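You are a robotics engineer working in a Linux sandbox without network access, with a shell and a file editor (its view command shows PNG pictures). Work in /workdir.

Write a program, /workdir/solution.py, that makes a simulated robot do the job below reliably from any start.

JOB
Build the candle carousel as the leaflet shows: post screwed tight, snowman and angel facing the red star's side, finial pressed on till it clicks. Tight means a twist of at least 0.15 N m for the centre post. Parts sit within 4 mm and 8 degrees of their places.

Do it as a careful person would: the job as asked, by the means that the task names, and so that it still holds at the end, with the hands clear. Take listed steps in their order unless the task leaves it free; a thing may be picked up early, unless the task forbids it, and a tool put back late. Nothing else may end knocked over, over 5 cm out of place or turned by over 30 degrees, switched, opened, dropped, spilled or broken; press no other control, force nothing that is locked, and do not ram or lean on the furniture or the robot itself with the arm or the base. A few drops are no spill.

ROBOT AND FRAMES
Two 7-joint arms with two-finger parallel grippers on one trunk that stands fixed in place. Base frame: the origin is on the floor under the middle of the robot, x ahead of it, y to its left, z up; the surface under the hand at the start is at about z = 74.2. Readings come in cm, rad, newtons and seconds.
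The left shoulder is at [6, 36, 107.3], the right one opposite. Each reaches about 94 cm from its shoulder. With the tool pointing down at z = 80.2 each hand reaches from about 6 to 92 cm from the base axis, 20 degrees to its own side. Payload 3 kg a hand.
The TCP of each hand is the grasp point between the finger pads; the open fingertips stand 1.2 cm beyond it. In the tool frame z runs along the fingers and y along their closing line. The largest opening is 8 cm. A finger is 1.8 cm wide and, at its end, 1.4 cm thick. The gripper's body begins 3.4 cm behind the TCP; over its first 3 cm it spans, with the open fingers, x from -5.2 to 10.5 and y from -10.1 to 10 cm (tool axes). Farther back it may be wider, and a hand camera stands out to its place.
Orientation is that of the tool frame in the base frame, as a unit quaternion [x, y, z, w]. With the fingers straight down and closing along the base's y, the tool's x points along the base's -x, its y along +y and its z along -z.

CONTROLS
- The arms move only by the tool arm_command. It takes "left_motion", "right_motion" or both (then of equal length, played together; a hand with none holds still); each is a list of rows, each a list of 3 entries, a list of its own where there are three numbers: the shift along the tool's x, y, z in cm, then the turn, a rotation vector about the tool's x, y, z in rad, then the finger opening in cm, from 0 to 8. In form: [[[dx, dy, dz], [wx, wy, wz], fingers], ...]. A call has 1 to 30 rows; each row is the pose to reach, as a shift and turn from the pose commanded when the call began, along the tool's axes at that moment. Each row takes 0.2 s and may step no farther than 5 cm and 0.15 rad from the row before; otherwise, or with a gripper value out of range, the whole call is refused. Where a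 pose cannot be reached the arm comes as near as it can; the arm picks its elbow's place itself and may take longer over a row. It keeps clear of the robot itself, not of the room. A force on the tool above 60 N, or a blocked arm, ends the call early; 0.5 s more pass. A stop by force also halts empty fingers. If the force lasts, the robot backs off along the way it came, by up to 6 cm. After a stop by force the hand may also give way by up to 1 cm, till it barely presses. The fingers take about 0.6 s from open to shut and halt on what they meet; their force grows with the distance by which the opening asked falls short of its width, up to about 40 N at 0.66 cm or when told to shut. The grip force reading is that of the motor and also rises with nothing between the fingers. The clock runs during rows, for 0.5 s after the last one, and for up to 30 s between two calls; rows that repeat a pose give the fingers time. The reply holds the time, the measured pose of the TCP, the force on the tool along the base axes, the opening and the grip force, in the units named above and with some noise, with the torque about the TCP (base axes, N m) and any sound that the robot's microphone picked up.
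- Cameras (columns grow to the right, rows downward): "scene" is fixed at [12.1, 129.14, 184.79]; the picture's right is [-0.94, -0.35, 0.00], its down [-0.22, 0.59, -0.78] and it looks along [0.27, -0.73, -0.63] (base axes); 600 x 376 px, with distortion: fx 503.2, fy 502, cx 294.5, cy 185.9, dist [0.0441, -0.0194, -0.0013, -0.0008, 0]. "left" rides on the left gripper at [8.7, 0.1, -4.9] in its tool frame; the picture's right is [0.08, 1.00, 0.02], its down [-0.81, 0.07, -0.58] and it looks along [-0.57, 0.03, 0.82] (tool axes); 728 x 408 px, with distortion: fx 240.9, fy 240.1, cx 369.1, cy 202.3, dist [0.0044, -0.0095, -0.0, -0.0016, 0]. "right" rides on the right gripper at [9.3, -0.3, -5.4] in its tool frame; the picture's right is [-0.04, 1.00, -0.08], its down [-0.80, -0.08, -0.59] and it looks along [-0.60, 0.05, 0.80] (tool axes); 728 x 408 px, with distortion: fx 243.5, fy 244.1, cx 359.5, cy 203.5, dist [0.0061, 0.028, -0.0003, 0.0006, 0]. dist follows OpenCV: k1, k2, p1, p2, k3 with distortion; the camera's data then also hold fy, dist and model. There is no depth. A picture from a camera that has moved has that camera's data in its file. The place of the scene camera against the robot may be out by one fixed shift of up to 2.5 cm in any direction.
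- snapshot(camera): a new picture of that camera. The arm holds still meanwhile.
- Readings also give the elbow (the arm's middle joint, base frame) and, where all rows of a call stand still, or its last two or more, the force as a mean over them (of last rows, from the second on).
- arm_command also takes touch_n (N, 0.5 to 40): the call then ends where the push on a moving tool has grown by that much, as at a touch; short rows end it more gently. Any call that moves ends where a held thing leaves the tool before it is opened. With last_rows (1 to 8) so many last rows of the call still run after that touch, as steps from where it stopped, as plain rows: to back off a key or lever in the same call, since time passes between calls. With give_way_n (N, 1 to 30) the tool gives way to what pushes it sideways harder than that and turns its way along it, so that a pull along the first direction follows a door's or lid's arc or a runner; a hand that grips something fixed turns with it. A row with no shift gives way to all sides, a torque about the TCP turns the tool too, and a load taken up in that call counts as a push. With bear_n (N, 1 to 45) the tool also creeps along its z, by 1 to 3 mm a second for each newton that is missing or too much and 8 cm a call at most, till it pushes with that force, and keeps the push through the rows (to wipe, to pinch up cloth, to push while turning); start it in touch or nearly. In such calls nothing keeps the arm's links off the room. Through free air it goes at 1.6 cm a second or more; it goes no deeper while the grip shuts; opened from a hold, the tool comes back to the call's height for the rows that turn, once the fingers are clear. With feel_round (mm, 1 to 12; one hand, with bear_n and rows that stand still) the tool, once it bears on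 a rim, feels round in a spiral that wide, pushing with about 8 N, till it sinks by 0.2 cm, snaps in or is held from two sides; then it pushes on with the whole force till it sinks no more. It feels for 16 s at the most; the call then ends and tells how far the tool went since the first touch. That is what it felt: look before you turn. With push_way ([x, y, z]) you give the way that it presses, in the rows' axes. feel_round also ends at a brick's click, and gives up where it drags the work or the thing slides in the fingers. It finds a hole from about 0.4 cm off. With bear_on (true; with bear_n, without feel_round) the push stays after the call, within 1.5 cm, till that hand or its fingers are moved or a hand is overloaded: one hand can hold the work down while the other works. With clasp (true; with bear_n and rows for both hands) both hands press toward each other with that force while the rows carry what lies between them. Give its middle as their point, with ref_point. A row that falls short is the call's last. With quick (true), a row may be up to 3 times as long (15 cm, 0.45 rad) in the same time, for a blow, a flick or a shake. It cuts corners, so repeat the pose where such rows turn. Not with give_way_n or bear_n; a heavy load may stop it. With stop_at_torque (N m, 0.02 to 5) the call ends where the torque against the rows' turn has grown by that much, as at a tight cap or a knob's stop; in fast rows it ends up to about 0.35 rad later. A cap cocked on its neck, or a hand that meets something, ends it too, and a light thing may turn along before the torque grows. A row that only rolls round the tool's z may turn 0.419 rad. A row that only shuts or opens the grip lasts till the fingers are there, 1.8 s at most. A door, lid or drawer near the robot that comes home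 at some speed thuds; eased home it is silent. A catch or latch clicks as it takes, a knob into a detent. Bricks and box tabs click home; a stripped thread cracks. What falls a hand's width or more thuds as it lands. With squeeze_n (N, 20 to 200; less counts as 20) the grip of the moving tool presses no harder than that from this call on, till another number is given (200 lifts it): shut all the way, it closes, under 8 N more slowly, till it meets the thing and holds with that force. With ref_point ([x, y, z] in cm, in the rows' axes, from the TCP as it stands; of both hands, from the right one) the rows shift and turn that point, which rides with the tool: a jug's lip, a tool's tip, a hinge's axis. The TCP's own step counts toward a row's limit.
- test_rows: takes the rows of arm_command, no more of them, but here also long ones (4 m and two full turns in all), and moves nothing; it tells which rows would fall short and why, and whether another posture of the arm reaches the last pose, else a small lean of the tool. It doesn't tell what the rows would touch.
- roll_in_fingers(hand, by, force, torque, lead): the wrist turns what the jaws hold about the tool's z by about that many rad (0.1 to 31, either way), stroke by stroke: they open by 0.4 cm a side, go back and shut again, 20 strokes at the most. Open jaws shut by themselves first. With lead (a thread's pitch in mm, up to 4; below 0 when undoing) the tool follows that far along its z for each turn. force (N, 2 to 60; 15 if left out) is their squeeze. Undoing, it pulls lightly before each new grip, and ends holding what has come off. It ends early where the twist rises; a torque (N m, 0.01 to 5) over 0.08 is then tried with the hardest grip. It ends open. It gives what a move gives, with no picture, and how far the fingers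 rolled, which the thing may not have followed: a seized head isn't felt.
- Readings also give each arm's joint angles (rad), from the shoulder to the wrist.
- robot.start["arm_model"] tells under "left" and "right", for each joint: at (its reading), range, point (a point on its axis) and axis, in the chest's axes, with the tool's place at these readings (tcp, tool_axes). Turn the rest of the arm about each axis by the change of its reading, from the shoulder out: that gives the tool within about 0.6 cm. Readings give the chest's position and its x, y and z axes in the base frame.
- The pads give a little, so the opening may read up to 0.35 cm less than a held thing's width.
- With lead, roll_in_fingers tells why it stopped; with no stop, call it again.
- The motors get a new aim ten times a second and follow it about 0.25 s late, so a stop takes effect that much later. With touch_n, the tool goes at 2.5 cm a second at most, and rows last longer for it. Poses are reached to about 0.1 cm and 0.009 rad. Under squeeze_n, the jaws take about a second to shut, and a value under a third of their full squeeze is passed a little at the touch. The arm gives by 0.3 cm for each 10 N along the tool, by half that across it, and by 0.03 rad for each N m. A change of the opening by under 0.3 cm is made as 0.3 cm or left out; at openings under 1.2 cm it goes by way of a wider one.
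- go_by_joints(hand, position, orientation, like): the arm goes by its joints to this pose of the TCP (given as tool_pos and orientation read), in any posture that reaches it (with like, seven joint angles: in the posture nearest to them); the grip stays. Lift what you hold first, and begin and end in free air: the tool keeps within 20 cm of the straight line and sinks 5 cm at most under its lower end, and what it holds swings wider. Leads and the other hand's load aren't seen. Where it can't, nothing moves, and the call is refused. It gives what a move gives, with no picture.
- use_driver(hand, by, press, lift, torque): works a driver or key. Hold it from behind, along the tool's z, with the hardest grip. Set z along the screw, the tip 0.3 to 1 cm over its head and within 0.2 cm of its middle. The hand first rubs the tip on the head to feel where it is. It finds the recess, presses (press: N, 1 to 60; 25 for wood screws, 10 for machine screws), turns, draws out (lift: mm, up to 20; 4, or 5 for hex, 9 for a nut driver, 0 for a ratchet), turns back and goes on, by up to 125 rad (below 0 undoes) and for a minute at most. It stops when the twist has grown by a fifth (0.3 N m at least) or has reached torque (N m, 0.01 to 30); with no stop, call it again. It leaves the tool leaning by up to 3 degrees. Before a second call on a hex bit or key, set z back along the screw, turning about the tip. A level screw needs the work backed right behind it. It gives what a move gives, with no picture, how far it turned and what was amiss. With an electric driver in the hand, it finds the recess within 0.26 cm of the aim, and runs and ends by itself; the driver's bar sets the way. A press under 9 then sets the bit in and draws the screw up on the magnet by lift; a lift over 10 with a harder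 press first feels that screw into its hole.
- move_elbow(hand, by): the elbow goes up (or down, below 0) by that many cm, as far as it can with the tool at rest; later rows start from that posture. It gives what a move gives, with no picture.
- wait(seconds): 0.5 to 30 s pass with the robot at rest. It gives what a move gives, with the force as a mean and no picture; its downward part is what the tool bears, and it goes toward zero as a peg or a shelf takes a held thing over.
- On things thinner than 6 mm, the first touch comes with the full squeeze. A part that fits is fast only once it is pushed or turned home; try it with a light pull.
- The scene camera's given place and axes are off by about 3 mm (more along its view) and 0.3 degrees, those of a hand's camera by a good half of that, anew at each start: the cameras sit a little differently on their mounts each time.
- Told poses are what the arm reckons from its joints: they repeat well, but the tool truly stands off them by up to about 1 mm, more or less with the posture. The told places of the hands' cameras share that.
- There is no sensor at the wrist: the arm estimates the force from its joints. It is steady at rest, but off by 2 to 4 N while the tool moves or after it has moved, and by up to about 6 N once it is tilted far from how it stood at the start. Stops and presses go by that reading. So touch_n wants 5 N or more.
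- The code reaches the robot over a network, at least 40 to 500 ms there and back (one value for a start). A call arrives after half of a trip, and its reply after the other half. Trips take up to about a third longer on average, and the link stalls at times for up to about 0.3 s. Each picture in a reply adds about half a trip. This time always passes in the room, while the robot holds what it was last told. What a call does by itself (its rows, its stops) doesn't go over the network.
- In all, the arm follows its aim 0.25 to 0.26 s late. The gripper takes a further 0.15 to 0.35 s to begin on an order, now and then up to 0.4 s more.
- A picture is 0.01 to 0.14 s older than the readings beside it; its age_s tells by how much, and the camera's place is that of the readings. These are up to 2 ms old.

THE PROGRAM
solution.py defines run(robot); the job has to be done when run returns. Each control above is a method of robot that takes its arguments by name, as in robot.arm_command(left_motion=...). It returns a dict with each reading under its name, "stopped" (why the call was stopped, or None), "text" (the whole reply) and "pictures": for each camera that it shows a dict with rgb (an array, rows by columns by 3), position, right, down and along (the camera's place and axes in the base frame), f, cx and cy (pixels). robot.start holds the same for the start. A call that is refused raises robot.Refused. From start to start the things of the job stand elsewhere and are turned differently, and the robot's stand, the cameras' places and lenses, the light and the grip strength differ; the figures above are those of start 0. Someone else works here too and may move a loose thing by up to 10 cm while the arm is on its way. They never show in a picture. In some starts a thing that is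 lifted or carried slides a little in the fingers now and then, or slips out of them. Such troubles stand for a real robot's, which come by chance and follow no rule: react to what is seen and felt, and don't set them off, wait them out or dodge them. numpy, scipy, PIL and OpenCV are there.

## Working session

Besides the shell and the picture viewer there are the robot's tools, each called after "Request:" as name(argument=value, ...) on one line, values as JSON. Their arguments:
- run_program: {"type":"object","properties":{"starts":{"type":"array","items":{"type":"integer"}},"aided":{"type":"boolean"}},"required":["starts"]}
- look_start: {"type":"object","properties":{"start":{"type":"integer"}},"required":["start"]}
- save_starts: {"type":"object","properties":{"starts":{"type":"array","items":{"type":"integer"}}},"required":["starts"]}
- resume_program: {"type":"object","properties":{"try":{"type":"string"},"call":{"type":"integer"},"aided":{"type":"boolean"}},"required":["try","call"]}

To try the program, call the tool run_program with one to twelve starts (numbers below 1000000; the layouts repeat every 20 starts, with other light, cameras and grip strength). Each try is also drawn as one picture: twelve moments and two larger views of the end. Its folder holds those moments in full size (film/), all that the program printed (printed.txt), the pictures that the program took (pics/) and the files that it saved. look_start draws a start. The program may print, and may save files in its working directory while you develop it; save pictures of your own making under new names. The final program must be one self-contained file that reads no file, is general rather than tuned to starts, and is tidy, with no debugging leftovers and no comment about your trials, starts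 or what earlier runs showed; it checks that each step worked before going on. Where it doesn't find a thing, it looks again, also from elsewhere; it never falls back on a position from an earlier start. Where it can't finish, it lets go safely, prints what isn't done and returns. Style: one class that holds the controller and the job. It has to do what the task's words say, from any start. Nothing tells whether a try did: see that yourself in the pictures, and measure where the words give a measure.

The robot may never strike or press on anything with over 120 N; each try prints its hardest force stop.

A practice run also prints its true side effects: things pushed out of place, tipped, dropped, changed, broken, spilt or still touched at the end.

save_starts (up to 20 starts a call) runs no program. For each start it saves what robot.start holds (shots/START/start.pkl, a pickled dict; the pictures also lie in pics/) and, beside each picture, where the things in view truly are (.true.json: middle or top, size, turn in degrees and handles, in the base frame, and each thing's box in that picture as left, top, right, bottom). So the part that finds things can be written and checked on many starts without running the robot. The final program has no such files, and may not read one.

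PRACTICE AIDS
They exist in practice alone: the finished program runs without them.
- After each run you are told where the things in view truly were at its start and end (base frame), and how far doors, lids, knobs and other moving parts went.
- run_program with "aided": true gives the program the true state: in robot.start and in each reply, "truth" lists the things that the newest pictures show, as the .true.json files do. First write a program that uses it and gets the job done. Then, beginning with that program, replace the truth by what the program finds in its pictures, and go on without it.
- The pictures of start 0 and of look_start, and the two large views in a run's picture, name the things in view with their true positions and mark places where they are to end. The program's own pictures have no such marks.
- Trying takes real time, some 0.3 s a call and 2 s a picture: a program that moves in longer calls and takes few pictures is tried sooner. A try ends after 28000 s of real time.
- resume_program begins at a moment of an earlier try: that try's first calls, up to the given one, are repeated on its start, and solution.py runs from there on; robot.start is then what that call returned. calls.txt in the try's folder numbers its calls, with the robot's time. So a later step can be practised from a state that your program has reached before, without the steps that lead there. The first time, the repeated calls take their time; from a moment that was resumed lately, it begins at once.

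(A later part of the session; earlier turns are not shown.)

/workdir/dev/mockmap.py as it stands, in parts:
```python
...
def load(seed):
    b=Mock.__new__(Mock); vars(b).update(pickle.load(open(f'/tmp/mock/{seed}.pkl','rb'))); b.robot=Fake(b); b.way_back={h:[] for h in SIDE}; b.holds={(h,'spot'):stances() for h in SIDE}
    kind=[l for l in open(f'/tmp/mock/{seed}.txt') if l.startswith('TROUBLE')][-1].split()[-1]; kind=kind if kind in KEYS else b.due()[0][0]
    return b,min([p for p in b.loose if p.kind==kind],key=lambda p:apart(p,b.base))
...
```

```bash
cd /workdir; cat dev/lastpics.py | head -30; python dev/lastpics.py 039_start2000 039_start2002 039_start2006 039_start2007
```

```text
import sys,glob,cv2,numpy as np
rows=[]
for run in sys.argv[1:]:
    P=sorted(glob.glob(f'/workdir/runs/{run}/pics/*.png'),key=lambda p:int(p.split('/')[-1].split('_')[0]))
    import json
    near=[]
    for p in P[-30:]:
        j=json.load(open(p[:-4]+'.json')); pos=np.array(j['position']); al=np.array(j.get('along',j.get('looks_along',j.get('forward'))))
        hit=pos+al*(79-pos[2])/al[2]
        near.append((np.linalg.norm(hit[:2]-(45,2))<9 and pos[2]<106,p))
    pick=[p for ok,p in near if ok][-4:]
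    ims=[cv2.putText(np.ascontiguousarray(cv2.imread(p)[::-1,::-1][30:370,184:544]),run[4:]+' '+p.split('/')[-1][:-4],(4,16),0,.5,(0,255,255),1) for p in pick]
    rows.append(np.hstack(ims+[np.zeros((340,360,3),np.uint8)]*(4-len(ims))))
cv2.imwrite('/tmp/last.png',np.vstack(rows))
```

View /tmp/last.png

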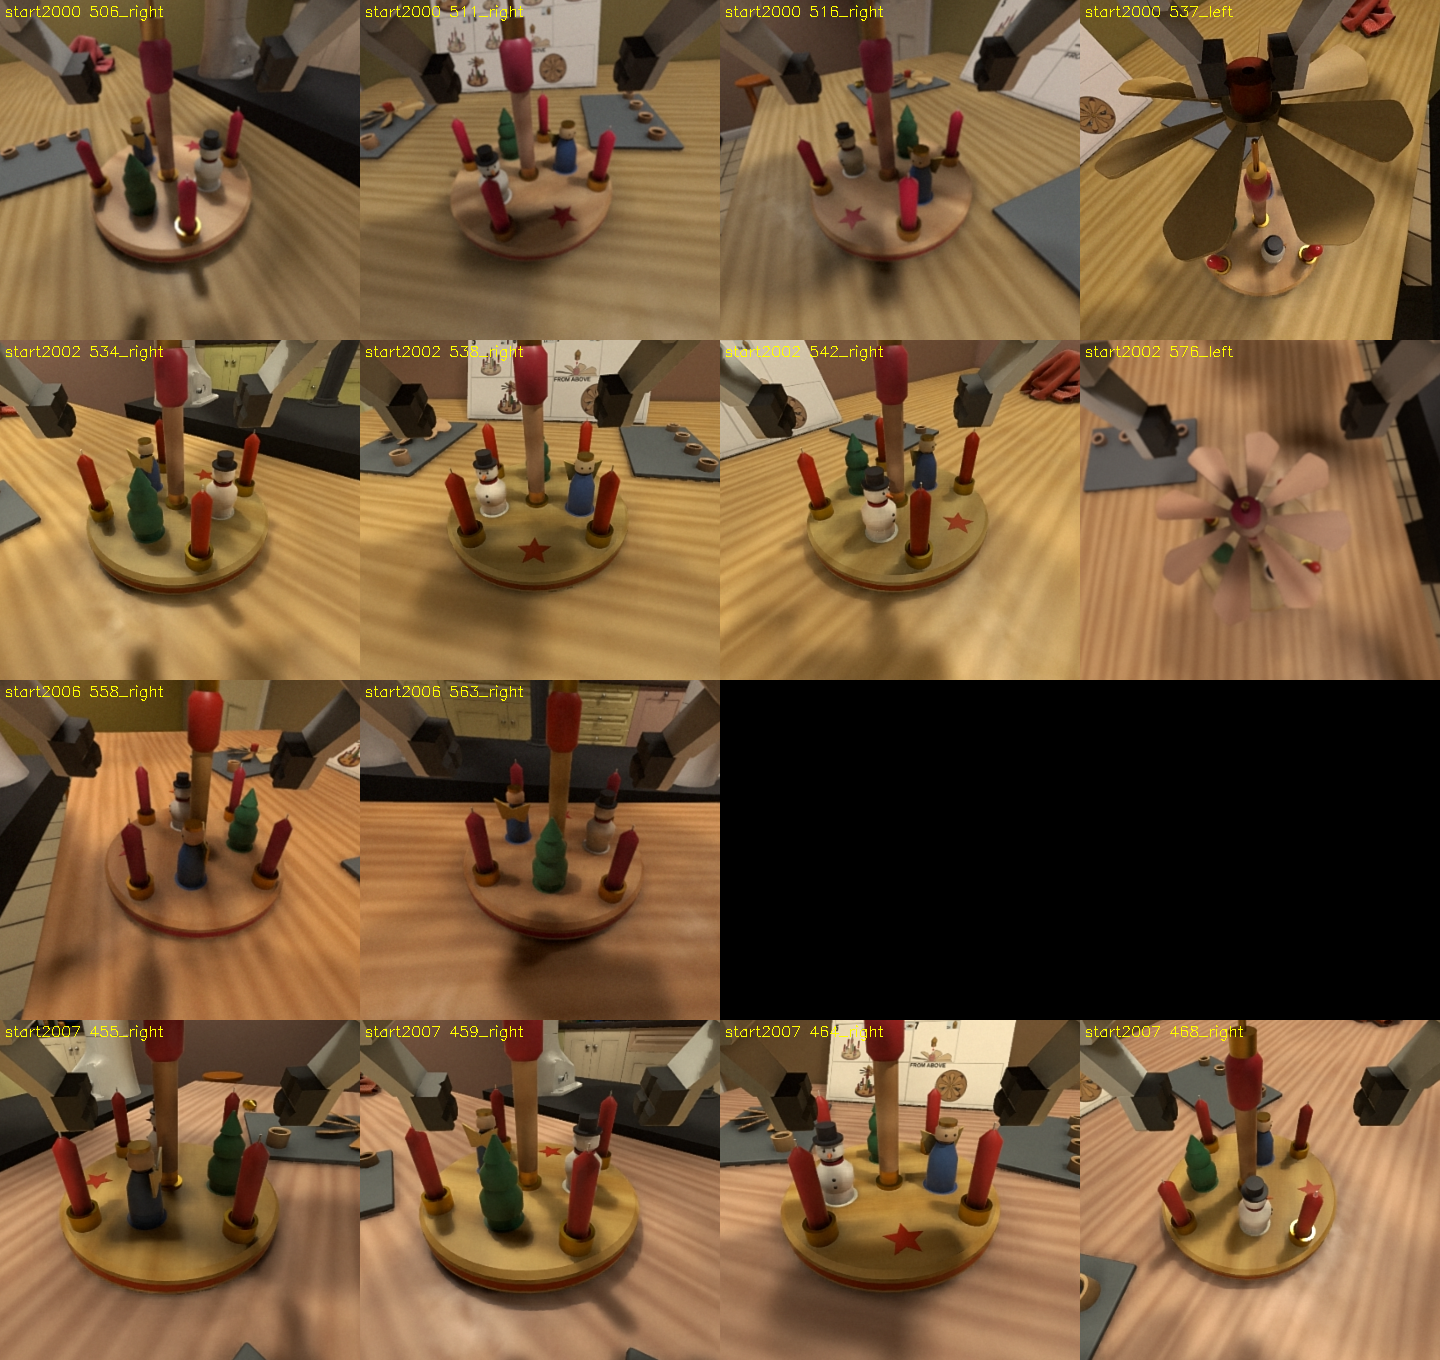

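Request:
run_program(starts=[2010,2011,2012,2013,2014,2015,2016,2017,2018,2019], aided=false)

```text
start 2010: the program ran to its end; ended at 1300 s after 543 calls; force stops 0; side effects: none; picture: runs/040_start2010/film.png
truly, at the start (base frame, cm): carousel base middle [69.6, 3.9, 75.7], turned -80.0 degrees; fan wheel middle [76.7, 29.7, 76.0], turned 105.0 degrees; wooden tree middle [63.7, -9.5, 78.3], turned -118.0 degrees; wooden snowman middle [78.4, -16.8, 78.1], turned -74.0 degrees; wooden angel middle [68.4, -16.9, 77.9], turned 108.0 degrees; thin candle middle [60.0, -17.0, 78.3], turned -121.0 degrees; thin candle middle [64.9, -23.4, 78.3], turned 15.0 degrees; thin candle middle [70.0, -24.0, 78.3], turned 132.0 degrees; thin candle middle [75.1, -24.9, 78.3], turned 113.0 degrees; centre post middle [60.8, 28.6, 84.7], turned 105.0 degrees; brass finial middle [55.2, 36.7, 74.7], turned 66.0 degrees; candle board middle [69.7, -18.1, 74.7], turned -105.0 degrees; fan board middle [72.6, 31.0, 75.1], turned -108.0 degrees
truly, at the end (base frame, cm): carousel base middle [44.1, 1.6, 75.7], turned -62.0 degrees; fan wheel middle [44.1, 1.5, 94.2], turned 44.0 degrees; wooden tree middle [49.1, 4.2, 79.9], turned 180.0 degrees; wooden snowman middle [40.6, 5.4, 79.7], turned -59.0 degrees; wooden angel middle [45.3, -3.5, 79.5], turned -60.0 degrees; thin candle middle [52.5, -1.0, 79.9], turned 179.0 degrees; thin candle middle [46.7, 10.0, 79.9], turned -44.0 degrees; thin candle middle [35.7, 4.2, 79.9], turned 132.0 degrees; thin candle middle [41.5, -6.8, 79.9], turned 54.0 degrees; centre post middle [44.1, 1.6, 86.8], turned 64.0 degrees; brass finial middle [44.1, 1.6, 97.6], turned 117.0 degrees
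Trouble: the snowman doesn't go into its seat.
The carousel is built.

start 2011: the program ran to its end; ended at 1294 s after 532 calls; force stops 0; side effects: none; picture: runs/040_start2011/film.png
truly, at the start (base frame, cm): carousel base middle [71.4, 1.5, 75.7], turned 5.0 degrees; fan wheel middle [71.0, 23.1, 76.1], turned 79.0 degrees; wooden tree middle [63.8, -15.0, 78.1], turned -180.0 degrees; wooden snowman middle [79.8, -13.2, 77.9], turned -113.0 degrees; wooden angel middle [73.6, -15.8, 77.7], turned 127.0 degrees; thin candle middle [63.8, -26.1, 78.1], turned 70.0 degrees; thin candle middle [69.7, -20.6, 78.1], turned 169.0 degrees; thin candle middle [74.6, -19.8, 78.1], turned -116.0 degrees; thin candle middle [79.7, -18.7, 78.1], turned 136.0 degrees; centre post middle [57.3, 19.7, 83.8], turned -137.0 degrees; brass finial middle [61.9, 37.1, 74.9], turned -76.0 degrees; fan board middle [67.2, 23.6, 75.3], turned -98.0 degrees; candle board middle [70.7, -18.7, 74.9], turned -80.0 degrees; carousel leaflet middle [95.5, 6.8, 87.1], turned -89.0 degrees
truly, at the end (base frame, cm): carousel base middle [45.0, -0.5, 75.7], turned -71.0 degrees; fan wheel middle [45.0, -0.5, 92.2], turned 7.0 degrees; wooden tree middle [49.7, 1.1, 79.5], turned -11.0 degrees; wooden snowman middle [42.4, 3.3, 79.3], turned -72.0 degrees; wooden angel middle [45.3, -5.2, 79.1], turned -70.0 degrees; thin candle middle [51.9, -4.0, 79.5], turned -84.0 degrees; thin candle middle [38.0, 3.0, 79.5], turned 175.0 degrees; thin candle middle [41.5, -7.5, 79.5], turned 137.0 degrees; centre post middle [45.0, -0.5, 85.6], turned -56.0 degrees; brass finial middle [45.0, -0.5, 95.2], turned -38.0 degrees
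The carousel is built.

start 2012: the program ran to its end; ended at 1367 s after 533 calls; force stops 0; side effects: none; picture: runs/040_start2012/film.png
truly, at the start (base frame, cm): carousel base middle [69.2, 12.9, 75.7], turned -100.0 degrees; fan wheel middle [76.2, 35.2, 76.0], turned -166.0 degrees; wooden tree middle [65.1, -10.0, 78.1], turned 43.0 degrees; wooden snowman middle [75.0, -19.6, 77.9], turned 54.0 degrees; wooden angel middle [69.4, -4.0, 76.8], turned 161.0 degrees; thin candle middle [62.3, -15.1, 78.1], turned 175.0 degrees; thin candle middle [67.9, -18.5, 78.1], turned -70.0 degrees; thin candle middle [72.7, -18.3, 78.1], turned -117.0 degrees; thin candle middle [77.9, -19.9, 78.1], turned -30.0 degrees; centre post middle [60.6, 30.3, 83.9], turned -4.0 degrees; brass finial middle [63.4, 47.1, 74.8], turned 86.0 degrees; candle board middle [71.1, -14.3, 74.8], turned -107.0 degrees; fan board middle [72.3, 35.0, 75.2], turned -88.0 degrees
truly, at the end (base frame, cm): carousel base middle [46.0, 0.0, 75.7], turned -57.0 degrees; fan wheel middle [46.0, -0.1, 92.5], turned 136.0 degrees; wooden tree middle [50.3, 2.6, 79.6], turned -15.0 degrees; wooden snowman middle [42.6, 3.2, 79.4], turned -57.0 degrees; wooden angel middle [47.6, -4.5, 79.2], turned -54.0 degrees; thin candle middle [53.8, -1.7, 79.6], turned -151.0 degrees; thin candle middle [47.7, 7.8, 79.6], turned -129.0 degrees; thin candle middle [38.2, 1.7, 79.6], turned -158.0 degrees; thin candle middle [44.4, -7.8, 79.6], turned -90.0 degrees; centre post middle [46.0, 0.0, 85.8], turned 158.0 degrees; brass finial middle [46.0, 0.0, 95.6], turned 122.0 degrees
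Trouble: the candle has moved.
The carousel is built.

start 2013: the program ran to its end; ended at 1177 s after 505 calls; force stops 0; side effects: none; picture: runs/040_start2013/film.png
truly, at the start (base frame, cm): carousel base middle [65.2, 9.9, 77.0], turned -65.0 degrees; fan wheel middle [66.7, 33.2, 77.4], turned 178.0 degrees; wooden tree middle [70.8, -21.8, 78.7], turned 178.0 degrees; wooden snowman middle [60.5, -12.6, 79.4], turned -129.0 degrees; wooden angel middle [69.0, -9.1, 79.2], turned -98.0 degrees; thin candle middle [62.4, -16.8, 79.7], turned 125.0 degrees; thin candle middle [67.5, -15.5, 79.7], turned 43.0 degrees; thin candle middle [74.0, -12.4, 79.7], turned -144.0 degrees; thin candle middle [82.1, -10.4, 79.7], turned -96.0 degrees; centre post middle [52.6, 26.0, 86.1], turned 149.0 degrees; brass finial middle [52.6, 32.3, 77.0], turned 79.0 degrees; fan board middle [64.2, 32.9, 76.5], turned -98.0 degrees; candle board middle [71.2, -11.9, 76.1], turned -69.0 degrees
truly, at the end (base frame, cm): carousel base middle [43.9, 1.5, 77.0], turned -69.0 degrees; fan wheel middle [43.9, 1.5, 95.6], turned 105.0 degrees; wooden snowman middle [40.9, 5.8, 81.0], turned -66.0 degrees; wooden angel middle [44.6, -3.6, 80.8], turned -70.0 degrees; thin candle middle [52.0, -2.0, 81.3], turned 162.0 degrees; thin candle middle [35.9, 5.1, 81.3], turned 145.0 degrees; thin candle middle [40.4, -6.5, 81.3], turned -46.0 degrees; centre post middle [43.9, 1.5, 88.1], turned 130.0 degrees; brass finial middle [43.9, 1.5, 99.0], turned -5.0 degrees
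The carousel is built.

start 2014: the program ran to its end; ended at 1290 s after 514 calls; force stops 0; side effects: none; picture: runs/040_start2014/film.png
truly, at the start (base frame, cm): carousel base middle [62.7, 13.3, 75.9], turned -97.0 degrees; fan wheel middle [67.2, 37.3, 76.3], turned -116.0 degrees; wooden tree middle [53.4, -6.0, 78.5], turned 17.0 degrees; wooden snowman middle [73.5, -4.3, 78.3], turned 137.0 degrees; wooden angel middle [67.8, -11.2, 78.1], turned 32.0 degrees; thin candle middle [53.5, -11.3, 78.5], turned 81.0 degrees; thin candle middle [58.2, -14.8, 78.5], turned 45.0 degrees; thin candle middle [63.4, -11.8, 78.5], turned 69.0 degrees; thin candle middle [70.7, -17.5, 78.5], turned 41.0 degrees; centre post middle [52.1, 29.7, 85.0], turned -61.0 degrees; brass finial middle [55.1, 48.2, 75.0], turned -84.0 degrees; candle board middle [63.0, -9.4, 75.0], turned -101.0 degrees; fan board middle [62.7, 35.4, 75.4], turned -91.0 degrees; carousel leaflet middle [87.7, 12.6, 87.3], turned -88.0 degrees
truly, at the end (base frame, cm): carousel base middle [37.0, 8.2, 75.9], turned -60.0 degrees; fan wheel middle [37.0, 8.2, 94.4], turned -174.0 degrees; wooden tree middle [41.9, 11.0, 80.1], turned -43.0 degrees; wooden snowman middle [33.4, 11.9, 79.9], turned -58.0 degrees; wooden angel middle [38.4, 3.2, 79.7], turned -60.0 degrees; thin candle middle [45.5, 5.9, 80.1], turned -144.0 degrees; thin candle middle [39.3, 16.7, 80.2], turned -17.0 degrees; thin candle middle [28.7, 10.6, 80.2], turned 82.0 degrees; thin candle middle [34.7, -0.2, 80.1], turned -18.0 degrees; centre post middle [37.0, 8.2, 87.0], turned -70.0 degrees; brass finial middle [37.0, 8.2, 97.8], turned -47.0 degrees; fan board middle [62.7,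 35.4, 75.4], turned -91.0 degrees
The carousel is built.

start 2015: the program ran to its end; ended at 1699 s after 643 calls; force stops 0; side effects: none; picture: runs/040_start2015/film.png
truly, at the start (base frame, cm): carousel base middle [70.6, 15.1, 75.8], turned -95.0 degrees; fan wheel middle [69.3, 42.0, 76.2], turned 132.0 degrees; wooden tree middle [75.3, -1.3, 78.3], turned -33.0 degrees; wooden snowman middle [60.1, -7.1, 78.1], turned 92.0 degrees; wooden angel middle [69.6, -3.8, 77.9], turned 145.0 degrees; thin candle middle [64.6, -14.0, 78.3], turned 16.0 degrees; thin candle middle [69.9, -9.3, 78.3], turned 96.0 degrees; thin candle middle [74.9, -12.1, 78.3], turned 149.0 degrees; thin candle middle [80.7, -7.7, 78.3], turned 94.0 degrees; centre post middle [57.4, 31.5, 84.5], turned 57.0 degrees; brass finial middle [55.2, 37.5, 75.8], turned -110.0 degrees; fan board middle [67.1, 37.7, 75.3], turned -87.0 degrees; candle board middle [71.3, -7.5, 74.9], turned -69.0 degrees
truly, at the end (base frame, cm): carousel base middle [45.4, 6.3, 75.8], turned -62.0 degrees; fan wheel middle [45.4, 6.3, 93.6], turned 70.0 degrees; wooden tree middle [50.2, 8.8, 79.9], turned -96.0 degrees; wooden snowman middle [42.0, 10.1, 79.7], turned -62.0 degrees; wooden angel middle [46.5, 1.4, 79.5], turned -62.0 degrees; thin candle middle [53.5, 3.8, 79.9], turned 43.0 degrees; thin candle middle [47.9, 14.4, 79.9], turned 36.0 degrees; thin candle middle [37.3, 8.8, 79.9], turned -139.0 degrees; thin candle middle [42.9, -1.8, 79.9], turned -103.0 degrees; centre post middle [45.4, 6.3, 86.5], turned -173.0 degrees; brass finial middle [45.4, 6.3, 96.9], turned -70.0 degrees
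Trouble: the base slipped out of the fingers.
Trouble: the post slipped out of the fingers.
Trouble: the snowman doesn't go into its seat.
The carousel is built.

start 2016: the program ran to its end; ended at 1251 s after 529 calls; force stops 0; side effects: none; picture: runs/040_start2016/film.png
truly, at the start (base frame, cm): carousel base middle [76.4, -5.7, 75.8], turned -105.0 degrees; fan wheel middle [79.3, 23.7, 76.2], turned 42.0 degrees; wooden tree middle [65.1, -26.8, 78.3], turned -26.0 degrees; wooden snowman middle [70.4, -28.2, 78.1], turned -149.0 degrees; wooden angel middle [72.8, -22.9, 77.9], turned -154.0 degrees; thin candle middle [66.8, -31.2, 78.3], turned -67.0 degrees; thin candle middle [72.6, -32.0, 78.3], turned 47.0 degrees; thin candle middle [76.5, -28.5, 78.3], turned 158.0 degrees; thin candle middle [83.7, -29.2, 78.3], turned -118.0 degrees; centre post middle [67.0, 11.4, 84.5], turned 112.0 degrees; brass finial middle [59.3, 18.9, 74.9], turned 19.0 degrees; fan board middle [76.6, 17.8, 75.3], turned -85.0 degrees; candle board middle [74.5, -27.8, 74.9], turned -76.0 degrees
truly, at the end (base frame, cm): carousel base middle [48.9, -0.9, 75.8], turned -56.0 degrees; fan wheel middle [48.9, -0.9, 93.5], turned -14.0 degrees; wooden tree middle [53.3, 2.2, 79.9], turned 170.0 degrees; wooden snowman middle [45.2, 2.5, 79.7], turned -55.0 degrees; wooden angel middle [50.6, -5.5, 79.5], turned -56.0 degrees; thin candle middle [57.1, -2.4, 79.9], turned -1.0 degrees; thin candle middle [40.7, 0.7, 79.9], turned -8.0 degrees; thin candle middle [47.3, -9.1, 79.9], turned -115.0 degrees; centre post middle [48.9, -0.9, 86.4], turned -44.0 degrees; brass finial middle [48.9, -0.9, 96.7], turned 133.0 degrees
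Trouble: the finial slipped out of the fingers.
The carousel is built.

start 2017: the program ran to its end; ended at 1314 s after 556 calls; force stops 0; side effects: none; picture: runs/040_start2017/film.png
truly, at the start (base frame, cm): carousel base middle [66.1, 7.4, 76.3], turned -90.0 degrees; fan wheel middle [64.2, 32.7, 76.6], turned 40.0 degrees; wooden tree middle [61.7, -27.4, 75.8], turned 7.0 degrees; wooden snowman middle [74.3, -11.2, 78.5], turned 20.0 degrees; wooden angel middle [52.0, -10.0, 77.4], turned -61.0 degrees; thin candle middle [56.0, -19.3, 78.7], turned -110.0 degrees; thin candle middle [62.9, -18.0, 78.7], turned 78.0 degrees; thin candle middle [67.1, -20.2, 78.7], turned 42.0 degrees; thin candle middle [72.7, -20.1, 78.7], turned -134.0 degrees; centre post middle [54.7, 26.0, 84.4], turned -46.0 degrees; brass finial middle [48.7, 29.7, 75.5], turned -151.0 degrees; candle board middle [65.7, -14.7, 75.5], turned -92.0 degrees; fan board middle [61.8, 34.1, 75.8], turned -70.0 degrees; carousel leaflet middle [89.1, 6.6, 88.5], turned -87.0 degrees
truly, at the end (base frame, cm): carousel base middle [40.8, 7.5, 76.3], turned -80.0 degrees; fan wheel middle [40.8, 7.4, 92.8], turned -40.0 degrees; wooden tree middle [45.7, 8.3, 80.1], turned 97.0 degrees; wooden snowman middle [38.9, 11.7, 79.9], turned -81.0 degrees; wooden angel middle [40.5, 2.8, 79.7], turned -82.0 degrees; thin candle middle [47.2, 2.9, 80.1], turned -159.0 degrees; thin candle middle [45.4, 13.9, 80.1], turned -2.0 degrees; thin candle middle [34.5, 12.0, 80.1], turned -44.0 degrees; thin candle middle [36.4, 1.1, 80.1], turned 147.0 degrees; centre post middle [40.8, 7.5, 86.2], turned -157.0 degrees; brass finial middle [40.8, 7.5, 95.9],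 turned -46.0 degrees; fan board middle [61.8, 34.1, 75.8], turned -70.0 degrees
The carousel is built.

start 2018: the program ran to its end; ended at 1228 s after 492 calls; force stops 0; side effects: none; picture: runs/040_start2018/film.png
truly, at the start (base frame, cm): carousel base middle [68.1, 13.5, 75.3], turned -83.0 degrees; fan wheel middle [69.5, 33.2, 75.6], turned 176.0 degrees; wooden tree middle [58.2, -10.5, 77.7], turned 126.0 degrees; wooden snowman middle [76.6, -7.3, 77.5], turned -112.0 degrees; wooden angel middle [68.6, -8.0, 77.3], turned 72.0 degrees; thin candle middle [60.0, -15.5, 77.7], turned -99.0 degrees; thin candle middle [63.6, -16.1, 77.7], turned 91.0 degrees; thin candle middle [70.1, -18.0, 77.7], turned -73.0 degrees; thin candle middle [76.3, -15.3, 77.7], turned -25.0 degrees; centre post middle [56.3, 27.1, 83.5], turned 43.0 degrees; brass finial middle [49.6, 40.2, 74.4], turned 94.0 degrees; candle board middle [68.1, -12.0, 74.4], turned -90.0 degrees; fan board middle [67.8, 34.2, 74.8], turned -92.0 degrees
truly, at the end (base frame, cm): carousel base middle [42.4, 2.9, 75.3], turned -78.0 degrees; fan wheel middle [42.3, 2.9, 92.1], turned 98.0 degrees; wooden tree middle [47.4, 3.9, 79.1], turned 48.0 degrees; wooden snowman middle [40.3, 7.1, 78.9], turned -78.0 degrees; wooden angel middle [42.2, -1.9, 78.7], turned -78.0 degrees; thin candle middle [49.1, -1.4, 79.1], turned -24.0 degrees; thin candle middle [35.7, 7.2, 79.1], turned -154.0 degrees; thin candle middle [38.0, -3.8, 79.1], turned -104.0 degrees; centre post middle [42.4, 2.9, 85.3], turned -4.0 degrees; brass finial middle [42.4, 2.9, 95.1], turned 102.0 degrees
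The carousel is built.

start 2019: the program ran to its end; ended at 1395 s after 546 calls; force stops 0; side effects: none; picture: runs/040_start2019/film.png
truly, at the start (base frame, cm): carousel base middle [61.9, 1.5, 75.4], turned -1.0 degrees; fan wheel middle [69.6, 22.3, 75.8], turned -172.0 degrees; wooden tree middle [63.4, -22.8, 77.9], turned 92.0 degrees; wooden snowman middle [69.9, -29.4, 77.7], turned 5.0 degrees; wooden angel middle [73.5, -17.2, 77.5], turned 5.0 degrees; thin candle middle [58.9, -26.9, 77.9], turned 115.0 degrees; thin candle middle [64.3, -28.8, 77.9], turned -160.0 degrees; thin candle middle [69.6, -25.2, 77.9], turned 37.0 degrees; thin candle middle [77.7, -28.3, 77.9], turned 84.0 degrees; centre post middle [56.9, 18.6, 83.9], turned 83.0 degrees; brass finial middle [50.7, 24.8, 74.5], turned 130.0 degrees; candle board middle [68.6, -23.9, 74.5], turned -81.0 degrees; fan board middle [66.4, 24.5, 74.9], turned -87.0 degrees; carousel leaflet middle [92.5, 0.8, 86.5], turned -90.0 degrees
truly, at the end (base frame, cm): carousel base middle [45.6, -0.9, 75.4], turned -83.0 degrees; fan wheel middle [45.6, -0.9, 92.8], turned 106.0 degrees; wooden tree middle [50.7, -0.2, 79.4], turned -82.0 degrees; wooden snowman middle [43.8, 3.7, 79.2], turned -85.0 degrees; wooden angel middle [44.9, -5.6, 79.0], turned -80.0 degrees; thin candle middle [52.1, -5.9, 79.4], turned 46.0 degrees; thin candle middle [39.1, 4.2, 79.4], turned 119.0 degrees; thin candle middle [40.5, -7.3, 79.4], turned 0.0 degrees; centre post middle [45.6, -0.9, 85.8], turned 19.0 degrees; brass finial middle [45.6, -0.9, 95.9], turned 62.0 degrees
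The carousel is built.
```

```bash
cd /workdir; cmp solution.py dev/final_039.py && echo same; cat /tmp/m_a.txt /tmp/m_b.txt | grep -v "ok.*limits . \[\]" | cut -c1-160; cat /tmp/m_a.txt /tmp/m_b.txt | wc -l; for d in runs/039_* runs/040_*; do echo -n "${d##*start}:$(grep -c roll_in $d/calls.txt) "; done
```

```text
same
60
2000:2 2001:2 2002:2 2003:2 2004:2 2005:2 2006:4 2007:2 2008:2 2009:2 2010:2 2011:2 2012:2 2013:2 2014:2 2015:2 2016:2 2017:2 2018:2 2019:2 
```

```bash
cd /workdir; pkill -f mock4.py; python - <<'EOF'
import glob,json,cv2,numpy as np
C={2011:(45,-.5),2013:(43.9,1.5),2016:(48.9,-.9),2018:(42.4,2.9),2019:(45.6,-.9)}; cols=[]
for s,c in C.items():
    P=sorted(glob.glob(f'runs/040_start{s}/pics/*.png'),key=lambda p:int(p.split('/')[-1].split('_')[0])); ims=[]
    for p in P[-32:]:
        j=json.load(open(p[:-4]+'.json')); pos=np.array(j['position']); A=np.array([j['right'],j['down'],j.get('along',j.get('looks_along',j.get('forward')))])
        q=A@(np.r_[c,78.5]-pos)
        if q[2]<3 or np.linalg.norm(q[:2])>4 or pos[2]>102: continue
        u,v=j['f']*q[0]/q[2]+j['cx'],j['f']*q[1]/q[2]+j['cy']; S=260; k=S/2/(13*j['f']/q[2])
        ims.append(cv2.putText(cv2.warpAffine(cv2.imread(p),np.array([[-k,0,S/2+k*u],[0,-k,S/2+k*v]]),(S,S)),str(s),(4,14),0,.45,(0,255,255),1))
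    cols.append(np.vstack((ims+ims)[-2:]))
cv2.imwrite('/tmp/last.png',np.hstack(cols))
EOF
cmp solution.py dev/final_039.py && python -m py_compile solution.py && grep -c -E "DEV|truth|pickle|open\(|log_|INDEX|DEBUG" solution.py; grep -n -E "^(import|from|class) " solution.py; tail -3 solution.py
```

```text
0
2:import itertools
3:from types import SimpleNamespace
5:import cv2
6:import numpy as np
7:from scipy import ndimage
8:from scipy.spatial.transform import Rotation
927:class CarouselBuilder:

def run(robot):
    CarouselBuilder(robot).build()
```

View /tmp/last.png

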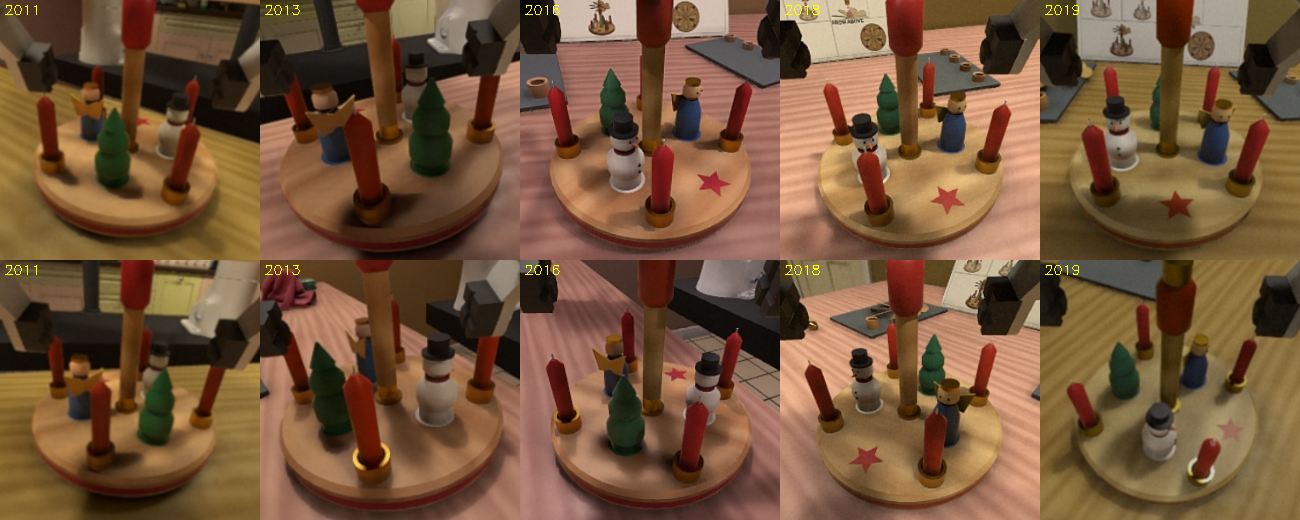

